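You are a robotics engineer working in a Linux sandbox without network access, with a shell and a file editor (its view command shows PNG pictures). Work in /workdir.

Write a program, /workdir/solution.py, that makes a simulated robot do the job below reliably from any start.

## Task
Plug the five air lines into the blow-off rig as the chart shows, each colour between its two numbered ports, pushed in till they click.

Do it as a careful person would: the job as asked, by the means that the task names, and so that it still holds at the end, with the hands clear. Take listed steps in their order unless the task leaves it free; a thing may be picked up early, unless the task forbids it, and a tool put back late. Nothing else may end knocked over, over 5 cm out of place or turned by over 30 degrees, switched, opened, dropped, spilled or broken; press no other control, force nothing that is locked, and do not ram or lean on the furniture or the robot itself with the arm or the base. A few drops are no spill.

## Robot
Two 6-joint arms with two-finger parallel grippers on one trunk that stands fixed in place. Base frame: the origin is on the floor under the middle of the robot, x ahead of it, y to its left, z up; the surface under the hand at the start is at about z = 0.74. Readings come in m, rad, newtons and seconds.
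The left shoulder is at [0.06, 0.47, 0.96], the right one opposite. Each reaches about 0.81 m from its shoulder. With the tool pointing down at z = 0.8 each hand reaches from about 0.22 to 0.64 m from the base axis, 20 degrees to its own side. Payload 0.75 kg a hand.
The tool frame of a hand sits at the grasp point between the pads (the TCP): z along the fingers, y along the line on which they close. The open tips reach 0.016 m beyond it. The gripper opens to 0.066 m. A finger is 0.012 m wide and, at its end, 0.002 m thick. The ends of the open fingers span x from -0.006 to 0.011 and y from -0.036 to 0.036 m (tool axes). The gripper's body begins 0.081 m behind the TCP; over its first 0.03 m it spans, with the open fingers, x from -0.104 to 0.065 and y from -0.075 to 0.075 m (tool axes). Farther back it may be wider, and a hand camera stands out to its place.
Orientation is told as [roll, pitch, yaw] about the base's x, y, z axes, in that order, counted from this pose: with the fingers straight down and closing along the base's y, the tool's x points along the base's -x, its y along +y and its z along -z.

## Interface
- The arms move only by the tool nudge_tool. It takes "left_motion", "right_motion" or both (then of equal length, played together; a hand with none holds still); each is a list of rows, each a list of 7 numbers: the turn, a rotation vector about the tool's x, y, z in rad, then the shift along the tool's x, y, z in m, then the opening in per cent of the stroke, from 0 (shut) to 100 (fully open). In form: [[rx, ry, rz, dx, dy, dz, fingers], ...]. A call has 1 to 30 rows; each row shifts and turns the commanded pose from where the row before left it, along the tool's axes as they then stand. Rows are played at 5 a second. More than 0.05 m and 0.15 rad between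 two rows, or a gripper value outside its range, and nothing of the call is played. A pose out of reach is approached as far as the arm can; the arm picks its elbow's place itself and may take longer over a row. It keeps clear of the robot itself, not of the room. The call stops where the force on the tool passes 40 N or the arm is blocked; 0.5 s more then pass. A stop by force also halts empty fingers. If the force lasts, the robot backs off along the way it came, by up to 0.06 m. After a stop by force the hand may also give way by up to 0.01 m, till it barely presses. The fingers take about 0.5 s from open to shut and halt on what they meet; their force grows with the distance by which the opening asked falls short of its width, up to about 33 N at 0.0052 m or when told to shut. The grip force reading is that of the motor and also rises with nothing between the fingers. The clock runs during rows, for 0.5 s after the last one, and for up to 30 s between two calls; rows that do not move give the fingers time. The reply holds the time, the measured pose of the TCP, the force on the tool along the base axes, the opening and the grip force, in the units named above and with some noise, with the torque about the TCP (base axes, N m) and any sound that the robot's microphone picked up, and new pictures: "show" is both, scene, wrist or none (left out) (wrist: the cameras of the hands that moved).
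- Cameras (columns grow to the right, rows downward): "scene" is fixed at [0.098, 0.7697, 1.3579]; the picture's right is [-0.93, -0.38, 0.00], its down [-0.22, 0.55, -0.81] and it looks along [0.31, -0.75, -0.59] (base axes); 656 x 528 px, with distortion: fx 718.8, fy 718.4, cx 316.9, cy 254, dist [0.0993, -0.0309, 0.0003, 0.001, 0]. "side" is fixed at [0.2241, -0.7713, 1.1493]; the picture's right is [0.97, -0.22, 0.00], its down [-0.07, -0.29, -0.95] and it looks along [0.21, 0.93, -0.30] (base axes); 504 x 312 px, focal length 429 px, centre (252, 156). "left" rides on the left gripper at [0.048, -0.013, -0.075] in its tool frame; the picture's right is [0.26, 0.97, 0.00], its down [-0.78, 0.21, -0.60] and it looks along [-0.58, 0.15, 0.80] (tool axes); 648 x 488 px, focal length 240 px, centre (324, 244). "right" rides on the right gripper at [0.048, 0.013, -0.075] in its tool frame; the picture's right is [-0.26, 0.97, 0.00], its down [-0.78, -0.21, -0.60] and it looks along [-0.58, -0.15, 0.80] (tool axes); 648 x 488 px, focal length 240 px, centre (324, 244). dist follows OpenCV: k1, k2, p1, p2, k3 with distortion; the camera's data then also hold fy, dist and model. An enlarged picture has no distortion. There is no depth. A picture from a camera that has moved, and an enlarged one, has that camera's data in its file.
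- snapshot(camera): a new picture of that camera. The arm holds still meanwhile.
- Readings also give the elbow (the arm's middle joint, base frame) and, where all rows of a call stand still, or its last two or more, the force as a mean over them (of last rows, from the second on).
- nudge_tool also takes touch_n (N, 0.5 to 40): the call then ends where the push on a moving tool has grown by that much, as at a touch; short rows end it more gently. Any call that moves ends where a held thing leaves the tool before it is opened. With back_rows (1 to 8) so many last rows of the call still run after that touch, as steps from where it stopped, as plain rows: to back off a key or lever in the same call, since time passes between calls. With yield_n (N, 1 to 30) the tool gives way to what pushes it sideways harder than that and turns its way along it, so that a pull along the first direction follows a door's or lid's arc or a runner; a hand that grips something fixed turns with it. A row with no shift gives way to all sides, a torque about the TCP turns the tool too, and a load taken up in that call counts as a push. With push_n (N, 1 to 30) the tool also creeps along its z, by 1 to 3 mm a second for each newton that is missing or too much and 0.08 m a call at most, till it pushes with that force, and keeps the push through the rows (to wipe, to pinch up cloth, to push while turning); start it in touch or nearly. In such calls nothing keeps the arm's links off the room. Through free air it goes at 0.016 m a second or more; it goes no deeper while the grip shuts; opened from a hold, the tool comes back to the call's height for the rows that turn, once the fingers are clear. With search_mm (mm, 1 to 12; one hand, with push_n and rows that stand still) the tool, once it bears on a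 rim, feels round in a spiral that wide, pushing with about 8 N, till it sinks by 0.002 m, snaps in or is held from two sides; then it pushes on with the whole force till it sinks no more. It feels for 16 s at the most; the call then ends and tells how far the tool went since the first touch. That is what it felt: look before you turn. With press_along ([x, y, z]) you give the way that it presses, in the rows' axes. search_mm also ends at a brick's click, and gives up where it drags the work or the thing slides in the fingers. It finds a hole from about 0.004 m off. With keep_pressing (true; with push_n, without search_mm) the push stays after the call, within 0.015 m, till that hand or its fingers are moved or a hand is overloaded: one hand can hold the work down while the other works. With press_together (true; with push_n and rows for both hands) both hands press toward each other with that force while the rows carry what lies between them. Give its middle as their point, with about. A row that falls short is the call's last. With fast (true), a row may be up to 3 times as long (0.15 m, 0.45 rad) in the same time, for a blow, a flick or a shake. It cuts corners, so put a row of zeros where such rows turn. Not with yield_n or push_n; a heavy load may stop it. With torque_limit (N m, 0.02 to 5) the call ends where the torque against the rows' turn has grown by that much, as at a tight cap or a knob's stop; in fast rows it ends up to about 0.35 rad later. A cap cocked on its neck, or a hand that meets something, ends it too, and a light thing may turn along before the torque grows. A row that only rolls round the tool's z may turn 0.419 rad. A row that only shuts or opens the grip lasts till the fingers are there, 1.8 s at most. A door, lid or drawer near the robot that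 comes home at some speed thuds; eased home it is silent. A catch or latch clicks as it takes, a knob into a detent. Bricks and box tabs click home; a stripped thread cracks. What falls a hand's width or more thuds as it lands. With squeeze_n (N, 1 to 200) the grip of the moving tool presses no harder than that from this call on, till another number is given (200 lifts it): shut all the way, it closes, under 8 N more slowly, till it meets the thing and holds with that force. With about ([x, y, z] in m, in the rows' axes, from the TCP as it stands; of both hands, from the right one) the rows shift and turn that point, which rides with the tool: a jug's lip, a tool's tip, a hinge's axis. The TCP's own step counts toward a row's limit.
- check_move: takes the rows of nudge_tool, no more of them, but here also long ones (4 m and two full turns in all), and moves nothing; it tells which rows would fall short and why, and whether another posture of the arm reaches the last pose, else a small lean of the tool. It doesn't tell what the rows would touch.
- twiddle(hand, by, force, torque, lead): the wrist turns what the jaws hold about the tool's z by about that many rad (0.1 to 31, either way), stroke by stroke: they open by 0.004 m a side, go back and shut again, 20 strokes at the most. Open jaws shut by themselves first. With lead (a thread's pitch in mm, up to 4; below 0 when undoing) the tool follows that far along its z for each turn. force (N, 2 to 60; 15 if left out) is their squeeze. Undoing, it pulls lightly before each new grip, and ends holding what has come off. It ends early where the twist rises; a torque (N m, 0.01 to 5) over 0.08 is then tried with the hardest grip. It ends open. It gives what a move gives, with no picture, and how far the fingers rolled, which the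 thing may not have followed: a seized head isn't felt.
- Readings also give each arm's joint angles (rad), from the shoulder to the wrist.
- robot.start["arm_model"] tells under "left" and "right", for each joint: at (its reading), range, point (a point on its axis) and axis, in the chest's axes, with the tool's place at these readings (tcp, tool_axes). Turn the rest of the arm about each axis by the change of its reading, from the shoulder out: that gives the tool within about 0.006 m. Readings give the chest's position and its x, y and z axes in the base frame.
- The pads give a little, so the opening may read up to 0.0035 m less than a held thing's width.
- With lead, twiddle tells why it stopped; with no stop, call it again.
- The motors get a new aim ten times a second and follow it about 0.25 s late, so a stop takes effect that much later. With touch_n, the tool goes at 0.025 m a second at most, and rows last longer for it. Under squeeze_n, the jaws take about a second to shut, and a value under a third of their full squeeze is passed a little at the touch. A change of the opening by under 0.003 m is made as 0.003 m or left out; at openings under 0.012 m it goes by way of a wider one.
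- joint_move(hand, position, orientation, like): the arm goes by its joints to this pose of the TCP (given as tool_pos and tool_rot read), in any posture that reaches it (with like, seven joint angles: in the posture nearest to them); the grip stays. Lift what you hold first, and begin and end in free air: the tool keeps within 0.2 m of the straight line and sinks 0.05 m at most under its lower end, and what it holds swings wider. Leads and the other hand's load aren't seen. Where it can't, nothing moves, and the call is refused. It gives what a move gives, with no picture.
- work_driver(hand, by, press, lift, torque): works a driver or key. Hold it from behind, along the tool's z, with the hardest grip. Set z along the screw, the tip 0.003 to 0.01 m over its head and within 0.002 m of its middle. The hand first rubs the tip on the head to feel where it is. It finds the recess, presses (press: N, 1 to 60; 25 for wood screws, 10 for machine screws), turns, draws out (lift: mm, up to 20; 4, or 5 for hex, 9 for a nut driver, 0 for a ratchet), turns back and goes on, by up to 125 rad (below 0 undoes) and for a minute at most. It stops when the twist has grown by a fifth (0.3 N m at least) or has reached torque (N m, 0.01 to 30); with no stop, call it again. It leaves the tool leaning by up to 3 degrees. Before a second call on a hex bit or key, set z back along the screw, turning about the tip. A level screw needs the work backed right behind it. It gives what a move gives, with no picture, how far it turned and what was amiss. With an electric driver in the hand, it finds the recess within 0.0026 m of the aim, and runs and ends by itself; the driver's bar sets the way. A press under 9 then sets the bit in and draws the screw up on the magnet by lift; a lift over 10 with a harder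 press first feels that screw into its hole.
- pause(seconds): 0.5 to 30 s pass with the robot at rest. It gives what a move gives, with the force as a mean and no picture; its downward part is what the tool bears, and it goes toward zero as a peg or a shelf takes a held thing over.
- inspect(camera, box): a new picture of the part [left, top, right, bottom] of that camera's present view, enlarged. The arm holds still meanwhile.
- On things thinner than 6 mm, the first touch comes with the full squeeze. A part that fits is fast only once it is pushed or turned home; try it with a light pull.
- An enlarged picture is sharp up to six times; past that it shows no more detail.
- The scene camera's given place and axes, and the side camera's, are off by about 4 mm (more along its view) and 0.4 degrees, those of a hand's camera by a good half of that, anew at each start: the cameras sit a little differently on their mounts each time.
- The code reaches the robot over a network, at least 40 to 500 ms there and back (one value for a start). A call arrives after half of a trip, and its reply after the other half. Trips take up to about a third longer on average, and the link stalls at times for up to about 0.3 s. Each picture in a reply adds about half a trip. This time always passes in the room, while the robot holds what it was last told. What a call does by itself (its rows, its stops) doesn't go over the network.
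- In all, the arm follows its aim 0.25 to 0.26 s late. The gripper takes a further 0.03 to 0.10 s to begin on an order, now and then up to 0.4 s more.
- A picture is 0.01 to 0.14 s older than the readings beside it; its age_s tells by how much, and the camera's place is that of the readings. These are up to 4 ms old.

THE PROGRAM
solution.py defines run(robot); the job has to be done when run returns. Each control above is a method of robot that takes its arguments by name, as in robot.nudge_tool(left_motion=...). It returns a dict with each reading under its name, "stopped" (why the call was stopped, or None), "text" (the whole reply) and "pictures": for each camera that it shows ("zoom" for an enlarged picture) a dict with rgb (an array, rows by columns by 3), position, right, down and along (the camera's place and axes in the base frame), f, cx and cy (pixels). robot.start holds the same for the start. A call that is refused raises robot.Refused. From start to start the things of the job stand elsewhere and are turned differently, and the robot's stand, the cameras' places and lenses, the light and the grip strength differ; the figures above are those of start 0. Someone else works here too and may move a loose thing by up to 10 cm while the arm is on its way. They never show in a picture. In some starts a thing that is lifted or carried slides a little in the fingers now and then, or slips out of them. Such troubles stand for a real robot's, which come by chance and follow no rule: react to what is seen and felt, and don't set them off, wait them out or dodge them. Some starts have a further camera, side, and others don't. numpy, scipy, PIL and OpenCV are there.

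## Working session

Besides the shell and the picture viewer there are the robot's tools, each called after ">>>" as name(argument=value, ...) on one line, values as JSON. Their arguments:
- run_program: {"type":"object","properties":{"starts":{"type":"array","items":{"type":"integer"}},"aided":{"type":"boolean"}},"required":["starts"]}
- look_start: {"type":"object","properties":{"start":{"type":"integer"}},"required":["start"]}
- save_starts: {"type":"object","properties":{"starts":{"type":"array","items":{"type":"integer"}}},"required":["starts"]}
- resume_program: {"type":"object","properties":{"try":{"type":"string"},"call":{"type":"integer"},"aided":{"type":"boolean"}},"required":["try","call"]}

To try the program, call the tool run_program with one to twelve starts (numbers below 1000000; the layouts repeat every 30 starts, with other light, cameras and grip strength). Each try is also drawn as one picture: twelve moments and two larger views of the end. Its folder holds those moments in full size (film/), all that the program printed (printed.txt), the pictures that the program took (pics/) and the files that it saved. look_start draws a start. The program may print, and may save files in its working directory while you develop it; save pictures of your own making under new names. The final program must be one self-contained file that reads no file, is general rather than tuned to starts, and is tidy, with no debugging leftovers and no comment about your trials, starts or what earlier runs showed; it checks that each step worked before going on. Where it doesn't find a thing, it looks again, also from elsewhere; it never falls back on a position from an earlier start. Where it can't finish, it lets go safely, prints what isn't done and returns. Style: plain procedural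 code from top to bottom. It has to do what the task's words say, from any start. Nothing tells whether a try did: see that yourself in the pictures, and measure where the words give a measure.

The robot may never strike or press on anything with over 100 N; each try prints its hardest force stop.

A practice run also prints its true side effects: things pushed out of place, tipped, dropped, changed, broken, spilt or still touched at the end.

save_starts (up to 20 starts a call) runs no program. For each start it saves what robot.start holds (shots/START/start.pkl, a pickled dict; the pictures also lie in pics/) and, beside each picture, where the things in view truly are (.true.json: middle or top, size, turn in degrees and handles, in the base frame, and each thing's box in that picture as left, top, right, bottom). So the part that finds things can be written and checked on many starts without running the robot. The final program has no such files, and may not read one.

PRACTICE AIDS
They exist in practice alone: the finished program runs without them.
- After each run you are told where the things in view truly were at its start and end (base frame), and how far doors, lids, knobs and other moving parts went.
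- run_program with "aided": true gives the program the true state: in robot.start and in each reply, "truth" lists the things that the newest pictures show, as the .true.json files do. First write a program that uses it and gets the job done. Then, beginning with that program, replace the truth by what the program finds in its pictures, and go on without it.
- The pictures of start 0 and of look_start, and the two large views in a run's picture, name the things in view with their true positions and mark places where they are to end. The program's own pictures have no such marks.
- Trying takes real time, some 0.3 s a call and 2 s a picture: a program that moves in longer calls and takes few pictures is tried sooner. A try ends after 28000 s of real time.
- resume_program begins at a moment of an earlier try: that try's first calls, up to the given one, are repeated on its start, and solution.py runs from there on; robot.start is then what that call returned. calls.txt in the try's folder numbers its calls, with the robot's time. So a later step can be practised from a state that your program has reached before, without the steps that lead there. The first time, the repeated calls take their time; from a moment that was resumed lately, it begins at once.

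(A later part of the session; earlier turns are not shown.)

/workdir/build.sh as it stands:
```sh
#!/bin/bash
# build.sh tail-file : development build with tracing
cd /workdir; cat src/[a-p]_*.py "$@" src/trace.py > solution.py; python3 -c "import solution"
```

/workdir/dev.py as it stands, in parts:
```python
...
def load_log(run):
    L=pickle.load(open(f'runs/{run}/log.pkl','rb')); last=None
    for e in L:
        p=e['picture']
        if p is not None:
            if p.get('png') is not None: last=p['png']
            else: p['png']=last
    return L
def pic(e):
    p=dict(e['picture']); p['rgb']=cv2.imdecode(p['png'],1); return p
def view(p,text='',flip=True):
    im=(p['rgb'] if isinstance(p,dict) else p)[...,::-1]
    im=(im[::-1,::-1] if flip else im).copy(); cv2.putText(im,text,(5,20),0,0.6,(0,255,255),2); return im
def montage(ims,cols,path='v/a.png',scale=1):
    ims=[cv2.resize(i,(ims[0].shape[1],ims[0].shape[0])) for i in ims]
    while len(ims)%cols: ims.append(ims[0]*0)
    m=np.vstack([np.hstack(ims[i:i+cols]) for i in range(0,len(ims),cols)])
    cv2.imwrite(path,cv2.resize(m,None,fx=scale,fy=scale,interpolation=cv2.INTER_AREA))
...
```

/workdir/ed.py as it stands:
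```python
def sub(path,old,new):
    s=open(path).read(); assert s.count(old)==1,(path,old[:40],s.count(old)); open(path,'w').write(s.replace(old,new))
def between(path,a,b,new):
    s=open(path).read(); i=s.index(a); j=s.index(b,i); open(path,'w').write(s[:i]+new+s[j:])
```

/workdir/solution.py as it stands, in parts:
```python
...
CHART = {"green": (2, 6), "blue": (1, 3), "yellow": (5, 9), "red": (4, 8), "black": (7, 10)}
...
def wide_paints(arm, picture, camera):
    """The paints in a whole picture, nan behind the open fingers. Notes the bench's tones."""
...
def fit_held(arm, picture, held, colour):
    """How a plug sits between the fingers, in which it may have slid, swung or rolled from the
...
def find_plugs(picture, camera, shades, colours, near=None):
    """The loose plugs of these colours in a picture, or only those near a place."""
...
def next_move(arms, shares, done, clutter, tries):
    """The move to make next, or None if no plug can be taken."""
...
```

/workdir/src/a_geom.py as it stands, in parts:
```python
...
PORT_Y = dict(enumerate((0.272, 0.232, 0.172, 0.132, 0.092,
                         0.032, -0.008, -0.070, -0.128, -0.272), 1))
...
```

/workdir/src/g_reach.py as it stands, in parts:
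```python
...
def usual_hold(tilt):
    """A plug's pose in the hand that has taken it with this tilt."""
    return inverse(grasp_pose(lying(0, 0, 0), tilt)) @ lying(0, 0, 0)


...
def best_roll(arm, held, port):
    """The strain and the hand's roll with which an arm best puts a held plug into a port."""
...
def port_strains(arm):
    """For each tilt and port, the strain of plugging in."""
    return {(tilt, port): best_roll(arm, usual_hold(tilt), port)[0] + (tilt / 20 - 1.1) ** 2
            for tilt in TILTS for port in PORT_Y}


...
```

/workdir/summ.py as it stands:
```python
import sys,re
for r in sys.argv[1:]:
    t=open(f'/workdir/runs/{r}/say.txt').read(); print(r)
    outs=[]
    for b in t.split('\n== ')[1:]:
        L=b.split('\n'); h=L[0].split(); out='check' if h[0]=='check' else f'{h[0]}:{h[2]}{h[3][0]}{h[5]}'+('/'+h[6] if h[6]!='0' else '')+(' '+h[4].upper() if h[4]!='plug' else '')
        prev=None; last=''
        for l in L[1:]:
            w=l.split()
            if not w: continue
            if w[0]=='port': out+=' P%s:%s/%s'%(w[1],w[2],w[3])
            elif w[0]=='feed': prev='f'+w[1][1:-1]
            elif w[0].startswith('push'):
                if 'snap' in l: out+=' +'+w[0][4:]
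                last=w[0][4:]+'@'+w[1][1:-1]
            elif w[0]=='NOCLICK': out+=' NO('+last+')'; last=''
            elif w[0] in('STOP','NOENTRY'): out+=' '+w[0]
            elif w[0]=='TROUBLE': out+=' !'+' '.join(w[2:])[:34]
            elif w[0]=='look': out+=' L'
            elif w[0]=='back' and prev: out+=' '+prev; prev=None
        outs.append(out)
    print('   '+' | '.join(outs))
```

```bash
cd /workdir && cp solution.py final_a.py && ./build.sh && cat > t67.py <<'E'
from dev import *
import resource,tracemalloc
L=load_log('031_start57')
def peak(name,f):
    tracemalloc.start(); f(); print(name,tracemalloc.get_traced_memory()[1]//2**20,'MB'); tracemalloc.stop()
e=[e for e in L if e['tag']=='survey'][0]; p=pic(e)
peak('find',lambda:find_plugs(p,e['camera'],wide_paints(e['arm'],p,e['camera']),list(CHART)))
h=[e for e in L if e['tag']=='held'][1]; q=pic(h)
peak('held',lambda:fit_held(h['arm'],q,h['before'],h['colour']))
t=[e for e in L if e['tag']=='turn'][0]
peak('move',lambda:next_move(t['arms'],t['shares'],t['done'],t['clutter'],t['tries']))
E
python3 t67.py; cp final_a.py solution.py; grep -v "nudge_tool$" runs/035_start137/calls.txt | awk '{printf "%s:%s ",$1,substr($4,1,1)}' | cut -c1-1500; ls runs/035_start137/pics/*.png | wc -l; ls runs/035_start137/pics/*.png | tail -3; du -sh runs; df -h . | tail -1
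```

```text
find 46 MB
held 31 MB
move 0 MB
4:s 6:s 8:s 10:s 12:s 15:s 17:s 19:s 21:s 23:s 26:s 28:s 29:s 31:s 41:i 43:i 46:i 49:i 60:i 77:s 79:s 80:s 82:s 93:i 95:i 98:i 101:i 112:i 128:s 130:s 131:s 133:s 143:i 145:i 148:i 151:i 163:i 180:s 182:s 183:s 185:s 195:i 197:i 200:i 203:i 214:i 231:s 233:s 234:s 236:s 246:i 248:i 251:i 254:i 265:i 282:s 284:s 285:s 287:s 297:i 299:i 302:i 305:i 315:i 332:s 334:s 335:s 337:s 339:s 342:s 352:i 354:i 357:i 360:i 370:i 386:s 388:s 389:s 391:s 393:s 395:s 405:i 407:i 410:i 413:i 425:i 442:s 444:s 445:s 447:s 457:i 459:i 462:i 465:i 476:i 493:s 495:s 496:s 498:s 508:i 510:i 513:i 516:i 527:i 544:s 546:s 547:s 549:s 559:i 561:i 564:i 567:i 578:i 596:i 597:i 599:i 600:i 601:i 604:i 605:i 607:i 608:i 610:i 
127
runs/035_start137/pics/657_zoom.png
runs/035_start137/pics/658_zoom.png
runs/035_start137/pics/661_zoom.png
7.1G	runs
/dev/vda        252G  8.9G   73G  11% /
```

```bash
cd /workdir && cat > t68.py <<'E'
from dev import *
import glob,sys
Z=sorted(glob.glob(f'runs/{sys.argv[1]}/pics/*_zoom.png'))
idx=[int(a) for a in sys.argv[2:]]
montage([view(cv2.imread(Z[i])[...,::-1],str(i)) for i in idx],4,scale=0.55)
E
python3 t68.py 035_start137 23 24 28 29 33 34 38 39
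```

```text
(no output)
```

View /workdir/v/a.png

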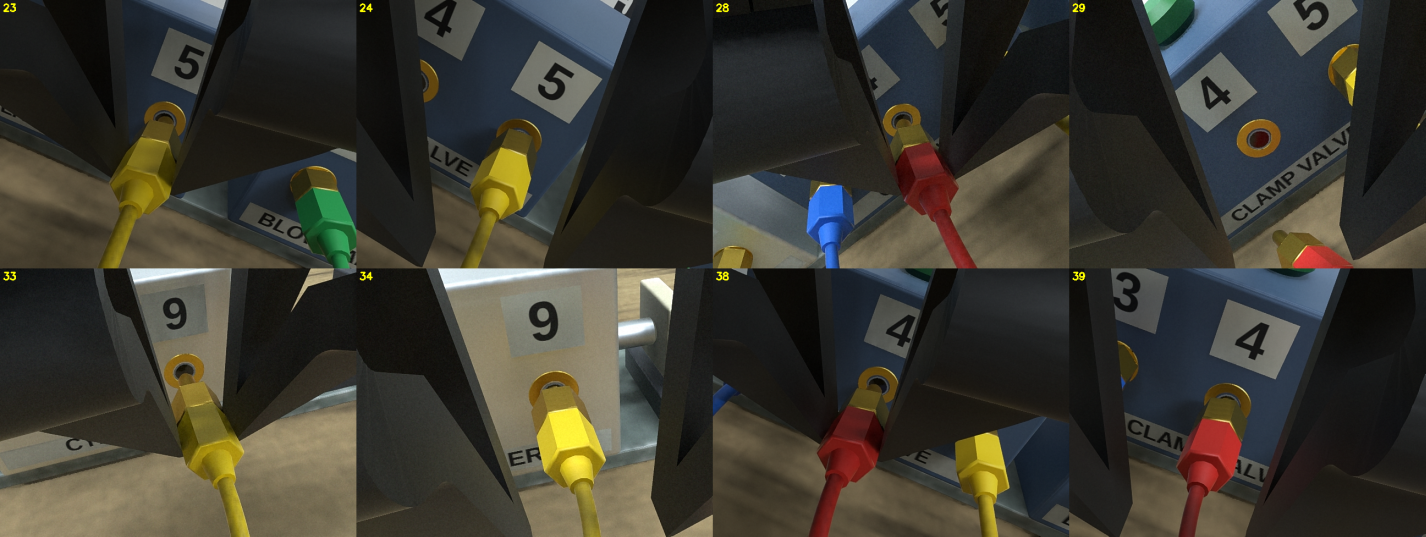

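```bash
cd /workdir && cat > t69.py <<'E'
import glob,re,collections
rows=[]
for r in sorted(glob.glob('runs/02[48]*')+glob.glob('runs/03[01]*')):
    t=open(r+'/say.txt').read()
    for b in t.split('\n== ')[1:]:
        h=b.split()
        if h[0]=='check' or h[4]!='plug': continue
        m=re.search(r'roll (\S+) (\S+)',b)
        if not m: continue
        bad=[w for w in ('NOENTRY','NOCLICK','did not stay','slipped','sits badly','does not point','did not go') if w in b]
        rows.append((float(m[2]),r[5:],h[0],h[2]+h[3][0]+h[5],m[1],bad))
for lo,hi in((0,.2),(.2,.5),(.5,.8),(.8,1.1),(1.1,1.4),(1.4,9)):
    s=[x for x in rows if lo<=x[0]<hi]; print(lo,hi,len(s),sum(bool(x[-1]) for x in s))
for x in sorted(rows,reverse=True)[:16]: print(*x)
E
python3 t69.py
```

```text
0 0.2 326 16
0.2 0.5 33 5
0.5 0.8 18 2
0.8 1.1 5 2
1.1 1.4 2 1
1.4 9 6 4
1.8 031_start69 5 4r25 32 []
1.79 024_start24 7 4r30 32 ['sits badly']
1.69 028_start9 5 4r25 32 []
1.65 030_start47 5 4r30 32 ['did not stay']
1.48 028_start10 1 6l25 -32 ['NOCLICK']
1.41 028_start10 0 6l25 -32 ['did not stay']
1.25 030_start52 8 7r20 32 []
1.17 031_start58 9 7r25 32 ['NOCLICK']
1.08 031_start69 4 5r20 32 []
1.07 030_start32 8 7r25 32 ['NOCLICK']
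1.05 028_start9 4 5r20 32 []
0.92 028_start10 8 4r20 32 ['NOENTRY', 'did not go']
0.8 031_start78 2 6l15 -32 []
0.79 028_start19 6 9l20 -32 []
0.77 024_start15 7 9l20 -32 []
0.76 024_start18 1 6l20 -32 []
```

```bash
cd /workdir && python3 summ.py $(ls runs | grep -E '^(028|030|031)') | tr '|' '\n' | grep -E "LAY|TUG" | awk '{n++; if($0~/!/){b++; print}} END{print n,b}' | cut -c1-100; cat > p13.py <<'E'
from ed import *
sub('src/g_reach.py','''    """For each tilt and port, the strain of plugging in."""
    return {(tilt, port): best_roll(arm, usual_hold(tilt), port)[0] + (tilt / 20 - 1.1) ** 2
            for tilt in TILTS for port in PORT_Y}''','''    """For each tilt and port, the strain of plugging in. A far stretch counts extra, since the arm
    then pushes less truly."""
    strains = {(tilt, port): best_roll(arm, usual_hold(tilt), port)[0] for tilt in TILTS for port in PORT_Y}
    return {(tilt, port): max(cost, 2.5 * cost - 1) + (tilt / 20 - 1.1) ** 2
            for (tilt, port), cost in strains.items()}''')
E
python3 p13.py; ./build.sh; cat > t70.py <<'E'
from dev import *
import glob,os
from multiprocessing import Pool
def one(run):
    out=[]
    for k,t in enumerate(e for e in load_log(run) if e['tag']=='turn'):
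        m=t['move']
        if m['cost']<0.75: continue
        for a in t['arms']: a['strains']=port_strains(a)
        n=next_move(t['arms'],t['shares'],t['done'],t['clutter'],t['tries'])
        f=lambda m,h:'%s %d%s%d/%d %.1f'%(m['kind'],m['port'],h[0],m['tilt'],m['skew'],m['cost'])
        a,b=f(m,m['arm']),f(n,n['arm']['hand'])
        if a[:-3]!=b[:-3] or (n['kind']=='plug' and n['cost']>1.5): out.append('%s %d: %s -> %s'%(run,k,a,b))
    return out
if __name__=='__main__':
    for o in sum(Pool(2).map(one,sorted(os.path.basename(r) for r in glob.glob('runs/028*')+glob.glob('runs/03[01]*'))),[]): print(o)
E
OMP_NUM_THREADS=1 python3 t70.py
```

```text
 2:2r30/11 LAY STOP !2 the fingers missed the plug STOP L L 
 3:2r40 LAY STOP STOP STOP STOP !2 the fingers missed the plug L L 
 4:2r40 LAY STOP !2 the plug sits badly in the hand 
 20:2r25 TUG !2 the fingers missed the hose 
 7:9l20 LAY !9 the plug is not where it was see 
 8:9l20 LAY !9 the plug is not where it was see 
 9:9l20 LAY !9 the plug is not where it was see 
 12:9l20 LAY !9 the plug is not where it was see 
 13:9l20 LAY !9 the plug is not where it was see 
 5:1l10/-11 LAY !the fingers missed the plug 
44 10
028_start10 0: plug 6l25/0 1.4 -> lay 6l20/0 1.6
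028_start10 1: plug 6l25/0 1.3 -> lay 6l20/0 0.6
028_start10 19: plug 10r20/22 1.4 -> plug 10r25/22 1.3
028_start19 6: plug 9l20/0 0.8 -> plug 9l30/0 1.0
028_start9 4: plug 5r20/0 1.1 -> lay 5r20/0 0.8
028_start9 5: plug 4r25/0 1.8 -> lay 4r20/0 1.8
030_start32 8: plug 7r25/0 1.2 -> plug 7r25/0 1.9
030_start47 5: plug 4r30/0 2.0 -> lay 4r20/0 1.8
030_start52 8: plug 7r20/0 1.4 -> lay 7r20/0 1.8
031_start58 9: plug 7r25/0 1.2 -> plug 7r25/0 1.9
031_start69 4: plug 5r20/0 1.1 -> lay 5r20/0 0.8
031_start69 5: plug 4r25/0 1.8 -> lay 4r20/0 1.5
031_start78 2: plug 6l15/0 0.9 -> lay 6l20/0 0.6
```

```bash
cd /workdir && python3 final.py && python3 -c "import solution" && cp solution.py final_b.py && cp -r src src_bak6
```

```text
unused top {'run'}
unused imports set()
1551 lines, longest 116
```

>>> run_program(starts=[150,154,157,159,160,164,165,167,168,169,172,173])

```text
start 150: the program ran to its end; ended at 973 s after 597 calls; force stops 2, the hardest at 40 N; side effects: none; picture: runs/036_start150/film.png
truly, at the start (base frame, m): green air line middle [0.302, 0.312, 0.743]; green air plug middle [0.425, 0.311, 0.747], turned 78.0 degrees; green air plug middle [0.415, 0.264, 0.747], turned 78.0 degrees; blue air line middle [0.321, 0.208, 0.743]; blue air plug middle [0.444, 0.201, 0.747], turned 76.0 degrees; blue air plug middle [0.432, 0.155, 0.747], turned 76.0 degrees; yellow air line middle [0.342, 0.015, 0.743]; yellow air plug middle [0.428, 0.103, 0.747], turned 129.0 degrees; yellow air plug middle [0.453, 0.063, 0.747], turned 125.0 degrees; red air line middle [0.348, -0.113, 0.743]; red air plug middle [0.429, -0.02, 0.747], turned 124.0 degrees; red air plug middle [0.459, -0.059, 0.747], turned 127.0 degrees; black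 air line middle [0.305, -0.088, 0.745]; black air plug middle [0.422, -0.127, 0.747], turned 61.0 degrees; black air plug middle [0.398, -0.169, 0.747], turned 59.0 degrees; bored steel block middle [0.342, -0.335, 0.758], turned -87.0 degrees
truly, at the end (base frame, m): green air line middle [0.449, 0.225, 0.771]; green air plug middle [0.531, 0.29, 0.78], turned 90.0 degrees; green air plug middle [0.531, 0.09, 0.78], turned 89.0 degrees; blue air line middle [0.414, 0.269, 0.761]; blue air plug middle [0.531, 0.33, 0.78], turned 90.0 degrees; blue air plug middle [0.531, 0.23, 0.78], turned 89.0 degrees; yellow air line middle [0.425, 0.041, 0.761]; yellow air plug middle [0.531, 0.15, 0.78], turned 90.0 degrees; yellow air plug middle [0.531, -0.07, 0.78], turned 90.0 degrees; red air line middle [0.422, 0.088, 0.76]; red air plug middle [0.531, 0.19, 0.78], turned 90.0 degrees; red air plug middle [0.532, -0.012, 0.78], turned 90.0 degrees; black air line middle [0.434, -0.081, 0.762]; black air plug middle [0.531, 0.05, 0.78], turned 89.0 degrees; black air plug middle [0.531, -0.214, 0.78], turned 90.0 degrees; bored steel block middle [0.342, -0.335, 0.758], turned -87.0 degrees
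All ten plugs are home.

start 154: the program ran to its end; ended at 2557 s after 1099 calls; force stops 15, the hardest at 40 N; side effects: none; picture: runs/036_start154/film.png
truly, at the start (base frame, m): green air line middle [0.355, 0.328, 0.743]; green air plug middle [0.475, 0.297, 0.747], turned 64.0 degrees; green air plug middle [0.454, 0.254, 0.747], turned 64.0 degrees; blue air line middle [0.385, 0.223, 0.743]; blue air plug middle [0.499, 0.178, 0.747], turned 58.0 degrees; blue air plug middle [0.474, 0.138, 0.747], turned 58.0 degrees; yellow air line middle [0.354, 0.056, 0.743]; yellow air plug middle [0.475, 0.037, 0.747], turned 70.0 degrees; yellow air plug middle [0.459, -0.008, 0.747], turned 70.0 degrees; red air line middle [0.317, -0.091, 0.743]; red air plug middle [0.44, -0.088, 0.747], turned 80.0 degrees; red air plug middle [0.432, -0.135, 0.747], turned 80.0 degrees; black air line middle [0.278, -0.258, 0.743]; black air plug middle [0.378, -0.186, 0.747], turned 114.0 degrees; black air plug middle [0.398, -0.229, 0.747], turned 114.0 degrees; bored steel block middle [0.342, -0.385, 0.758], turned -87.0 degrees
truly, at the end (base frame, m): green air line middle [0.423, 0.153, 0.762]; green air plug middle [0.531, 0.24, 0.78], turned 90.0 degrees; green air plug middle [0.531, 0.04, 0.78], turned 89.0 degrees; blue air line middle [0.421, 0.201, 0.761]; blue air plug middle [0.531, 0.28, 0.78], turned 90.0 degrees; blue air plug middle [0.531, 0.18, 0.78], turned 90.0 degrees; yellow air line middle [0.439, -0.007, 0.756]; yellow air plug middle [0.537, 0.074, 0.754], turned 61.0 degrees; yellow air plug middle [0.531, -0.12, 0.78], turned 90.0 degrees; red air line middle [0.428, 0.055, 0.761]; red air plug middle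 [0.531, 0.14, 0.78], turned 89.0 degrees; red air plug middle [0.531, -0.062, 0.78], turned 90.0 degrees; black air line middle [0.434, -0.131, 0.761]; black air plug middle [0.531, 0.0, 0.78], turned 92.0 degrees; black air plug middle [0.531, -0.264, 0.78], turned 90.0 degrees; bored steel block middle [0.342, -0.385, 0.758], turned -87.0 degrees
Trying again: the plug slipped while it was lifted
Trying again: the fingers missed the plug
Trying again: the fingers missed the plug
Trying again: the plug sits badly in the hand
Trying again: the plug did not stay in its port
Trying again: the plug is not where it was seen
Not done: the yellow plug is not in port 5

start 157: the program ran to its end; ended at 276 s after 128 calls; force stops 0; side effects: none; picture: runs/036_start157/film.png
truly, at the start (base frame, m): green air line middle [0.369, 0.278, 0.743]; green air plug middle [0.485, 0.239, 0.747], turned 60.0 degrees; green air plug middle [0.462, 0.197, 0.747], turned 60.0 degrees; blue air line middle [0.379, 0.045, 0.743]; blue air plug middle [0.46, 0.138, 0.747], turned 127.0 degrees; blue air plug middle [0.491, 0.097, 0.747], turned 127.0 degrees; yellow air line middle [0.365, 0.08, 0.744]; yellow air plug middle [0.481, 0.042, 0.747], turned 63.0 degrees; yellow air plug middle [0.46, 0.001, 0.747], turned 59.0 degrees; red air line middle [0.326, -0.091, 0.743]; red air plug middle [0.449, -0.078, 0.747], turned 85.0 degrees; red air plug middle [0.445, -0.125, 0.747], turned 85.0 degrees; black air line middle [0.313, -0.226, 0.743]; black air plug middle [0.423, -0.17, 0.747], turned 106.0 degrees; black air plug middle [0.436, -0.216, 0.747], turned 106.0 degrees; bored steel block middle [0.342, -0.385, 0.758], turned -87.0 degrees
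truly, at the end (base frame, m): green air line middle [0.369, 0.278, 0.743]; green air plug middle [0.485, 0.239, 0.747], turned 60.0 degrees; green air plug middle [0.462, 0.197, 0.747], turned 60.0 degrees; blue air line middle [0.379, 0.045, 0.743]; blue air plug middle [0.46, 0.138, 0.747], turned 127.0 degrees; blue air plug middle [0.491, 0.097, 0.747], turned 127.0 degrees; yellow air line middle [0.365, 0.08, 0.744]; yellow air plug middle [0.481, 0.042, 0.747], turned 63.0 degrees; yellow air plug middle [0.46, 0.001, 0.747], turned 59.0 degrees; red air line middle [0.326, -0.091, 0.743]; red air plug middle [0.449, -0.078, 0.747], turned 85.0 degrees; red air plug middle [0.445, -0.125, 0.747], turned 85.0 degrees; black air line middle [0.313, -0.226, 0.743]; black air plug middle [0.423, -0.17, 0.747], turned 106.0 degrees; black air plug middle [0.436, -0.216, 0.747], turned 106.0 degrees; bored steel block middle [0.342, -0.385, 0.758], turned -87.0 degrees
Stopped: the rig was not found
Not done: the blue plug is not in port 1
Not done: the green plug is not in port 2
Not done: the blue plug is not in port 3
Not done: the red plug is not in port 4
Not done: the yellow plug is not in port 5
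Not done: the green plug is not in port 6
Not done: the black plug is not in port 7
Not done: the red plug is not in port 8
Not done: the yellow plug is not in port 9
Not done: the black plug is not in port 10

start 159: the program ran to its end; ended at 1182 s after 625 calls; force stops 0; side effects: none; picture: runs/036_start159/film.png
truly, at the start (base frame, m): green air line middle [0.347, 0.194, 0.743]; green air plug middle [0.468, 0.211, 0.747], turned 93.0 degrees; green air plug middle [0.468, 0.163, 0.747], turned 82.0 degrees; blue air line middle [0.368, 0.113, 0.743]; blue air plug middle [0.491, 0.11, 0.747], turned 77.0 degrees; blue air plug middle [0.481, 0.063, 0.747], turned 77.0 degrees; yellow air line middle [0.352, -0.099, 0.743]; yellow air plug middle [0.456, -0.033, 0.747], turned 111.0 degrees; yellow air plug middle [0.473, -0.078, 0.747], turned 111.0 degrees; red air line middle [0.311, -0.176, 0.743]; red air plug middle [0.428, -0.137, 0.747], turned 98.0 degrees; red air plug middle [0.434, -0.184, 0.747], turned 98.0 degrees; black air line middle [0.303, -0.23, 0.744]; black air plug middle [0.425, -0.243, 0.747], turned 73.0 degrees; black air plug middle [0.411, -0.289, 0.747], turned 73.0 degrees; bored steel block middle [0.342, -0.435, 0.758], turned -87.0 degrees
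truly, at the end (base frame, m): green air line middle [0.425, 0.108, 0.762]; green air plug middle [0.531, 0.19, 0.78], turned 90.0 degrees; green air plug middle [0.531, -0.009, 0.78], turned 89.0 degrees; blue air line middle [0.416, 0.165, 0.76]; blue air plug middle [0.531, 0.23, 0.78], turned 90.0 degrees; blue air plug middle [0.531, 0.13, 0.78], turned 90.0 degrees; yellow air line middle [0.429, -0.049, 0.762]; yellow air plug middle [0.531, 0.05, 0.78], turned 90.0 degrees; yellow air plug middle [0.532, -0.17, 0.78], turned 90.0 degrees; red air line middle [0.422, -0.016, 0.76]; red air plug middle [0.531, 0.09, 0.78], turned 90.0 degrees; red air plug middle [0.531, -0.112, 0.78], turned 90.0 degrees; black air line middle [0.434, -0.179, 0.762]; black air plug middle [0.532, -0.05, 0.78], turned 90.0 degrees; black air plug middle [0.532, -0.313, 0.78], turned 89.0 degrees; bored steel block middle [0.342, -0.435, 0.758], turned -87.0 degrees
All ten plugs are home.

start 160: the program ran to its end; ended at 1144 s after 621 calls; force stops 2, the hardest at 40 N; side effects: none; picture: runs/036_start160/film.png
truly, at the start (base frame, m): green air line middle [0.293, 0.173, 0.743]; green air plug middle [0.412, 0.141, 0.747], turned 64.0 degrees; green air plug middle [0.391, 0.098, 0.747], turned 64.0 degrees; blue air line middle [0.37, -0.036, 0.743]; blue air plug middle [0.464, 0.035, 0.747], turned 105.0 degrees; blue air plug middle [0.493, -0.006, 0.747], turned 117.0 degrees; yellow air line middle [0.337, -0.078, 0.746]; yellow air plug middle [0.463, -0.068, 0.747], turned 81.0 degrees; yellow air plug middle [0.45, -0.116, 0.747], turned 85.0 degrees; red air line middle [0.317, -0.137, 0.743]; red air plug middle [0.432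, -0.181, 0.747], turned 58.0 degrees; red air plug middle [0.407, -0.222, 0.747], turned 58.0 degrees; black air line middle [0.3, -0.349, 0.743]; black air plug middle [0.402, -0.279, 0.747], turned 113.0 degrees; black air plug middle [0.421, -0.324, 0.747], turned 113.0 degrees; bored steel block middle [0.342, -0.485, 0.758], turned -87.0 degrees
truly, at the end (base frame, m): green air line middle [0.424, 0.055, 0.762]; green air plug middle [0.531, 0.14, 0.78], turned 90.0 degrees; green air plug middle [0.531, -0.06, 0.78], turned 90.0 degrees; blue air line middle [0.418, 0.109, 0.762]; blue air plug middle [0.531, 0.18, 0.78], turned 90.0 degrees; blue air plug middle [0.531, 0.08, 0.78], turned 89.0 degrees; yellow air line middle [0.429, -0.098, 0.763]; yellow air plug middle [0.531, 0.0, 0.78], turned 91.0 degrees; yellow air plug middle [0.532, -0.22, 0.78], turned 90.0 degrees; red air line middle [0.422, -0.066, 0.761]; red air plug middle [0.531, 0.04, 0.78], turned 91.0 degrees; red air plug middle [0.532, -0.162, 0.78], turned 90.0 degrees; black air line middle [0.434, -0.229, 0.762]; black air plug middle [0.532, -0.1, 0.78], turned 90.0 degrees; black air plug middle [0.532, -0.364, 0.78], turned 90.0 degrees; bored steel block middle [0.342, -0.485, 0.758], turned -87.0 degrees
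Trying again: the port is out of reach as the plug sits
All ten plugs are home.

start 164: the program ran to its end; ended at 1013 s after 638 calls; force stops 4, the hardest at 40 N; side effects: none; picture: runs/036_start164/film.png
truly, at the start (base frame, m): green air line middle [0.333, 0.305, 0.743]; green air plug middle [0.456, 0.29, 0.747], turned 72.0 degrees; green air plug middle [0.441, 0.245, 0.747], turned 72.0 degrees; blue air line middle [0.36, 0.196, 0.743]; blue air plug middle [0.483, 0.184, 0.747], turned 73.0 degrees; blue air plug middle [0.469, 0.138, 0.747], turned 73.0 degrees; yellow air line middle [0.363, 0.084, 0.743]; yellow air plug middle [0.486, 0.085, 0.747], turned 79.0 degrees; yellow air plug middle [0.477, 0.038, 0.747], turned 79.0 degrees; red air line middle [0.351, -0.125, 0.743]; red air plug middle [0.472, -0.103, 0.747], turned 89.0 degrees; red air plug middle [0.472, -0.151, 0.747], turned 89.0 degrees; black air line middle [0.319, -0.235, 0.743]; black air plug middle [0.439, -0.207, 0.747], turned 92.0 degrees; black air plug middle [0.441, -0.255, 0.747], turned 92.0 degrees; bored steel block middle [0.342, -0.385, 0.758], turned -87.0 degrees
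truly, at the end (base frame, m): green air line middle [0.424, 0.157, 0.764]; green air plug middle [0.531, 0.24, 0.78], turned 90.0 degrees; green air plug middle [0.531, 0.041, 0.78], turned 89.0 degrees; blue air line middle [0.416, 0.212, 0.761]; blue air plug middle [0.531, 0.28, 0.78], turned 91.0 degrees; blue air plug middle [0.531, 0.18, 0.78], turned 90.0 degrees; yellow air line middle [0.43, -0.003, 0.758]; yellow air plug middle [0.531, 0.1, 0.78], turned 90.0 degrees; yellow air plug middle [0.531, -0.12, 0.78], turned 90.0 degrees; red air line middle [0.423, 0.026, 0.763]; red air plug middle [0.531, 0.14, 0.78], turned 91.0 degrees; red air plug middle [0.531, -0.062, 0.78], turned 90.0 degrees; black air line middle [0.434, -0.129, 0.765]; black air plug middle [0.531, 0.0, 0.78], turned 90.0 degrees; black air plug middle [0.532, -0.264, 0.78], turned 90.0 degrees; bored steel block middle [0.342, -0.385, 0.758], turned -87.0 degrees
All ten plugs are home.

start 165: the program ran to its end; ended at 1267 s after 629 calls; force stops 0; side effects: none; picture: runs/036_start165/film.png
truly, at the start (base frame, m): green air line middle [0.364, 0.32, 0.743]; green air plug middle [0.487, 0.338, 0.747], turned 88.0 degrees; green air plug middle [0.482, 0.29, 0.747], turned 85.0 degrees; blue air line middle [0.309, 0.234, 0.743]; blue air plug middle [0.436, 0.236, 0.747], turned 81.0 degrees; blue air plug middle [0.419, 0.189, 0.747], turned 78.0 degrees; yellow air line middle [0.395, 0.191, 0.745]; yellow air plug middle [0.507, 0.142, 0.747], turned 55.0 degrees; yellow air plug middle [0.481, 0.101, 0.747], turned 55.0 degrees; red air line middle [0.387, 0.021, 0.743]; red air plug middle [0.508, 0.046, 0.747], turned 90.0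 degrees; red air plug middle [0.508, -0.002, 0.747], turned 90.0 degrees; black air line middle [0.397, -0.173, 0.743]; black air plug middle [0.517, -0.147, 0.747], turned 91.0 degrees; black air plug middle [0.519, -0.195, 0.747], turned 91.0 degrees; bored steel block middle [0.342, -0.285, 0.758], turned -87.0 degrees
truly, at the end (base frame, m): green air line middle [0.422, 0.239, 0.762]; green air plug middle [0.531, 0.34, 0.78], turned 90.0 degrees; green air plug middle [0.531, 0.14, 0.78], turned 90.0 degrees; blue air line middle [0.428, 0.29, 0.76]; blue air plug middle [0.531, 0.38, 0.78], turned 90.0 degrees; blue air plug middle [0.531, 0.28, 0.78], turned 90.0 degrees; yellow air line middle [0.439, 0.123, 0.763]; yellow air plug middle [0.531, 0.2, 0.78], turned 89.0 degrees; yellow air plug middle [0.531, -0.019, 0.78], turned 88.0 degrees; red air line middle [0.422, 0.138, 0.761]; red air plug middle [0.531, 0.24, 0.78], turned 90.0 degrees; red air plug middle [0.531, 0.038, 0.78], turned 90.0 degrees; black air line middle [0.434, -0.031, 0.762]; black air plug middle [0.531, 0.1, 0.78], turned 90.0 degrees; black air plug middle [0.531, -0.164, 0.78], turned 90.0 degrees; bored steel block middle [0.432, -0.295, 0.758], turned -174.0 degrees
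All ten plugs are home.

start 167: the program ran to its end; ended at 991 s after 608 calls; force stops 0; side effects: none; picture: runs/036_start167/film.png
truly, at the start (base frame, m): green air line middle [0.38, 0.209, 0.743]; green air plug middle [0.492, 0.261, 0.747], turned 104.0 degrees; green air plug middle [0.503, 0.214, 0.747], turned 104.0 degrees; blue air line middle [0.36, 0.052, 0.743]; blue air plug middle [0.48, 0.078, 0.747], turned 91.0 degrees; blue air plug middle [0.481, 0.03, 0.747], turned 91.0 degrees; yellow air line middle [0.328, -0.088, 0.743]; yellow air plug middle [0.435, -0.027, 0.747], turned 108.0 degrees; yellow air plug middle [0.45, -0.073, 0.747], turned 108.0 degrees; red air line middle [0.335, -0.196, 0.743]; red air plug middle [0.448, -0.145, 0.747], turned 103.0 degrees; red air plug middle [0.459, -0.192, 0.747], turned 103.0 degrees; black air line middle [0.359, -0.294, 0.743]; black air plug middle [0.482, -0.288, 0.747], turned 81.0 degrees; black air plug middle [0.475, -0.335, 0.747], turned 81.0 degrees; bored steel block middle [0.342, -0.435, 0.758], turned -87.0 degrees
truly, at the end (base frame, m): green air line middle [0.424, 0.105, 0.762]; green air plug middle [0.531, 0.19, 0.78], turned 90.0 degrees; green air plug middle [0.531, -0.01, 0.78], turned 89.0 degrees; blue air line middle [0.417, 0.161, 0.761]; blue air plug middle [0.531, 0.23, 0.78], turned 91.0 degrees; blue air plug middle [0.531, 0.13, 0.78], turned 90.0 degrees; yellow air line middle [0.426, -0.046, 0.761]; yellow air plug middle [0.53, 0.05, 0.78], turned 91.0 degrees; yellow air plug middle [0.531, -0.17, 0.78], turned 89.0 degrees; red air line middle [0.423, -0.019, 0.762]; red air plug middle [0.531, 0.09, 0.78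], turned 90.0 degrees; red air plug middle [0.531, -0.112, 0.78], turned 90.0 degrees; black air line middle [0.434, -0.18, 0.761]; black air plug middle [0.531, -0.05, 0.78], turned 90.0 degrees; black air plug middle [0.531, -0.314, 0.78], turned 89.0 degrees; bored steel block middle [0.342, -0.435, 0.758], turned -87.0 degrees
All ten plugs are home.

start 168: the program ran to its end; ended at 1211 s after 625 calls; force stops 0; side effects: none; picture: runs/036_start168/film.png
truly, at the start (base frame, m): green air line middle [0.275, 0.185, 0.743]; green air plug middle [0.396, 0.158, 0.747], turned 66.0 degrees; green air plug middle [0.376, 0.114, 0.747], turned 66.0 degrees; blue air line middle [0.283, 0.034, 0.743]; blue air plug middle [0.413, 0.035, 0.747], turned 85.0 degrees; blue air plug middle [0.392, -0.003, 0.747], turned 85.0 degrees; yellow air line middle [0.321, -0.052, 0.743]; yellow air plug middle [0.442, -0.077, 0.747], turned 66.0 degrees; yellow air plug middle [0.422, -0.12, 0.747], turned 65.0 degrees; red air line middle [0.273, -0.15, 0.743]; red air plug middle [0.388, -0.195, 0.747], turned 58.0 degrees; red air plug middle [0.363, -0.236, 0.747], turned 58.0 degrees; black air line middle [0.3, -0.287, 0.743]; black air plug middle [0.423, -0.292, 0.747], turned 77.0 degrees; black air plug middle [0.412, -0.338, 0.747], turned 77.0 degrees; bored steel block middle [0.382, -0.495, 0.758], turned -174.0 degrees
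truly, at the end (base frame, m): green air line middle [0.372, 0.051, 0.766]; green air plug middle [0.481, 0.14, 0.78], turned 90.0 degrees; green air plug middle [0.481, -0.06, 0.78], turned 89.0 degrees; blue air line middle [0.377, 0.105, 0.764]; blue air plug middle [0.481, 0.18, 0.78], turned -91.0 degrees; blue air plug middle [0.481, 0.08, 0.78], turned 90.0 degrees; yellow air line middle [0.376, -0.112, 0.758]; yellow air plug middle [0.481, 0.0, 0.78], turned 91.0 degrees; yellow air plug middle [0.481, -0.22, 0.78], turned 90.0 degrees; red air line middle [0.372, -0.062, 0.762]; red air plug middle [0.481, 0.04, 0.78], turned 91.0 degrees; red air plug middle [0.481, -0.162, 0.78], turned 90.0 degrees; black air line middle [0.383, -0.231, 0.762]; black air plug middle [0.481, -0.1, 0.78], turned 91.0 degrees; black air plug middle [0.481, -0.364, 0.78], turned 89.0 degrees; bored steel block middle [0.292, -0.485, 0.758], turned -87.0 degrees
Trying again: the plug sits badly in the hand
Trying again: the fingers missed the plug
All ten plugs are home.

start 169: the program ran to its end; ended at 854 s after 550 calls; force stops 0; side effects: none; picture: runs/036_start169/film.png
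truly, at the start (base frame, m): green air line middle [0.355, 0.444, 0.743]; green air plug middle [0.464, 0.387, 0.747], turned 51.0 degrees; green air plug middle [0.434, 0.35, 0.747], turned 51.0 degrees; blue air line middle [0.364, 0.25, 0.743]; blue air plug middle [0.486, 0.237, 0.747], turned 73.0 degrees; blue air plug middle [0.472, 0.191, 0.747], turned 73.0 degrees; yellow air line middle [0.344, 0.158, 0.743]; yellow air plug middle [0.464, 0.128, 0.747], turned 65.0 degrees; yellow air plug middle [0.443, 0.085, 0.747], turned 65.0 degrees; red air line middle [0.321, 0.003, 0.743]; red air plug middle [0.443, 0.016, 0.747], turned 85.0 degrees; red air plug middle [0.439, -0.032, 0.747], turned 85.0 degrees; black air line middle [0.279, -0.081, 0.743]; black air plug middle [0.402, -0.077, 0.747], turned 81.0 degrees; black air plug middle [0.394, -0.124, 0.747], turned 81.0 degrees; bored steel block middle [0.342, -0.285, 0.758], turned -87.0 degrees
truly, at the end (base frame, m): green air line middle [0.425, 0.257, 0.762]; green air plug middle [0.531, 0.34, 0.78], turned 90.0 degrees; green air plug middle [0.531, 0.14, 0.78], turned 89.0 degrees; blue air line middle [0.417, 0.314, 0.761]; blue air plug middle [0.532, 0.38, 0.78], turned 90.0 degrees; blue air plug middle [0.531, 0.28, 0.78], turned 90.0 degrees; yellow air line middle [0.429, 0.101, 0.762]; yellow air plug middle [0.531, 0.2, 0.78], turned 90.0 degrees; yellow air plug middle [0.531, -0.02, 0.78], turned 89.0 degrees; red air line middle [0.422, 0.133, 0.76]; red air plug middle [0.531, 0.24, 0.78], turned 90.0 degrees; red air plug middle [0.531, 0.038, 0.78], turned 90.0 degrees; black air line middle [0.434, -0.029, 0.762]; black air plug middle [0.531, 0.1, 0.78], turned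 90.0 degrees; black air plug middle [0.531, -0.164, 0.78], turned 89.0 degrees; bored steel block middle [0.432, -0.295, 0.758], turned -174.0 degrees
All ten plugs are home.

start 172: the program ran to its end; ended at 1008 s after 579 calls; force stops 0; side effects: none; picture: runs/036_start172/film.png
truly, at the start (base frame, m): green air line middle [0.355, 0.333, 0.743]; green air plug middle [0.478, 0.339, 0.747], turned 81.0 degrees; green air plug middle [0.471, 0.292, 0.747], turned 81.0 degrees; blue air line middle [0.347, 0.221, 0.743]; blue air plug middle [0.461, 0.174, 0.747], turned 56.0 degrees; blue air plug middle [0.434, 0.134, 0.747], turned 56.0 degrees; yellow air line middle [0.342, 0.04, 0.743]; yellow air plug middle [0.459, 0.078, 0.747], turned 96.0 degrees; yellow air plug middle [0.464, 0.03, 0.747], turned 96.0 degrees; red air line middle [0.334, -0.027, 0.743]; red air plug middle [0.456, -0.005, 0.747], turned 89.0 degrees; red air plug middle [0.455, -0.053, 0.747], turned 89.0 degrees; black air line middle [0.348, -0.244, 0.743]; black air plug middle [0.451, -0.176, 0.747], turned 112.0 degrees; black air plug middle [0.469, -0.221, 0.747], turned 112.0 degrees; bored steel block middle [0.342, -0.335, 0.758], turned -87.0 degrees
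truly, at the end (base frame, m): green air line middle [0.423, 0.199, 0.762]; green air plug middle [0.532, 0.29, 0.78], turned 90.0 degrees; green air plug middle [0.531, 0.09, 0.78], turned 89.0 degrees; blue air line middle [0.432, 0.229, 0.763]; blue air plug middle [0.53, 0.33, 0.779], turned 91.0 degrees; blue air plug middle [0.531, 0.23, 0.78], turned 90.0 degrees; yellow air line middle [0.427, 0.047, 0.761]; yellow air plug middle [0.531, 0.15, 0.78], turned 90.0 degrees; yellow air plug middle [0.531, -0.07, 0.78], turned 90.0 degrees; red air line middle [0.424, 0.075, 0.761]; red air plug middle [0.531, 0.19, 0.78], turned 90.0 degrees; red air plug middle [0.531, -0.012, 0.78], turned 91.0 degrees; black air line middle [0.434, -0.081, 0.762]; black air plug middle [0.532, 0.05, 0.78], turned 90.0 degrees; black air plug middle [0.531, -0.214, 0.78], turned 90.0 degrees; bored steel block middle [0.342, -0.335, 0.758], turned -87.0 degrees
All ten plugs are home.

start 173: the program ran to its end; ended at 1323 s after 658 calls; force stops 0; side effects: none; picture: runs/036_start173/film.png
truly, at the start (base frame, m): green air line middle [0.308, 0.205, 0.743]; green air plug middle [0.428, 0.233, 0.747], turned 92.0 degrees; green air plug middle [0.429, 0.185, 0.747], turned 92.0 degrees; blue air line middle [0.379, 0.133, 0.743]; blue air plug middle [0.497, 0.168, 0.747], turned 96.0 degrees; blue air plug middle [0.501, 0.121, 0.747], turned 96.0 degrees; yellow air line middle [0.323, -0.025, 0.743]; yellow air plug middle [0.441, 0.021, 0.747], turned 101.0 degrees; yellow air plug middle [0.441, -0.019, 0.747], turned 109.0 degrees; red air line middle [0.378, -0.066, 0.744]; red air plug middle [0.501, -0.067, 0.747], turned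 80.0 degrees; red air plug middle [0.491, -0.114, 0.747], turned 79.0 degrees; black air line middle [0.369, -0.254, 0.743]; black air plug middle [0.476, -0.192, 0.747], turned 109.0 degrees; black air plug middle [0.491, -0.237, 0.747], turned 109.0 degrees; bored steel block middle [0.342, -0.385, 0.758], turned -87.0 degrees
truly, at the end (base frame, m): green air line middle [0.426, 0.156, 0.766]; green air plug middle [0.531, 0.24, 0.78], turned 90.0 degrees; green air plug middle [0.53, 0.04, 0.78], turned 89.0 degrees; blue air line middle [0.419, 0.206, 0.762]; blue air plug middle [0.531, 0.28, 0.78], turned 90.0 degrees; blue air plug middle [0.531, 0.18, 0.78], turned 90.0 degrees; yellow air line middle [0.45, -0.006, 0.763]; yellow air plug middle [0.531, 0.1, 0.78], turned 90.0 degrees; yellow air plug middle [0.531, -0.12, 0.78], turned 89.0 degrees; red air line middle [0.451, 0.003, 0.773]; red air plug middle [0.531, 0.14, 0.78], turned 90.0 degrees; red air plug middle [0.531, -0.062, 0.78], turned 90.0 degrees; black air line middle [0.434, -0.125, 0.763]; black air plug middle [0.531, 0.0, 0.78], turned 91.0 degrees; black air plug middle [0.531, -0.264, 0.78], turned 90.0 degrees; bored steel block middle [0.342, -0.385, 0.758], turned -87.0 degrees
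Trying again: the plug sits badly in the hand
Trying again: the fingers missed the plug
Trying again: the fingers missed the plug
All ten plugs are home.
```

```bash
cd /workdir; ls; wc -l src/*.py solution.py; ls runs | tail -30
```

```text
base.py
build.sh
cal.pkl
det.pkl
dev.py
ed.py
exp1.py
exp2.py
exp3.py
exp4.py
exp5.py
exp6.py
exp7.py
exp_common.py
expush.py
final.py
final_a.py
final_b.py
fingers.pkl
fixed.pkl
flip.py
held.pkl
layouts.pkl
lib.py
mont.py
p1.py
p10.py
p11.py
p12.py
p13.py
p2.py
p3.py
p4.py
p5.py
p6.py
p7.py
p8.py
p9.py
par.pkl
pics
plug.py
pushes.py
res.sh
resume.txt
resume_tail.py
resume_tail0.py
rig.py
runs
shots
solution.py
src
src_bak1
src_bak2
src_bak3
src_bak4
src_bak5
src_bak6
start0
summ.py
t1.py
t10.py
t11.py
t12.py
t13.py
t14.py
t15.py
t16.py
t17.py
t18.py
t19.py
t2.py
t20.py
t21.py
t22.py
t23.py
t24.py
t25.py
t26.py
t27.py
t28.py
t29.py
t3.py
t30.py
t31.py
t32.py
t33.py
t34.py
t35.py
t36.py
t37.py
t4.py
t40.py
t41.py
t42.py
t43.py
t44.py
t45.py
t46.py
t47.py
t48.py
t49.py
t5.py
t50.py
t51.py
t52.py
t53.py
t54.py
t55.py
t56.py
t57.py
t58.py
t59.py
t6.py
t60.py
t61.py
t62.py
t63.py
t64.py
t65.py
t66.py
t67.py
t68.py
t69.py
t7.py
t70.py
t8.py
t9.py
v
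views.pkl
   107 src/a_geom.py
   217 src/b_arm.py
    93 src/c_fit.py
   147 src/d_rig.py
    70 src/e_plug.py
   222 src/f_find.py
   267 src/g_reach.py
   352 src/h_hand.py
   108 src/m_main.py
    47 src/trace.py
  1550 solution.py
  3180 total
031_start78
031_start85
031_start87
032_start58
033_start38
034_start32
035_start122
035_start123
035_start126
035_start130
035_start131
035_start133
035_start136
035_start137
035_start140
035_start142
035_start143
035_start144
036_start150
036_start154
036_start157
036_start159
036_start160
036_start164
036_start165
036_start167
036_start168
036_start169
036_start172
036_start173
```

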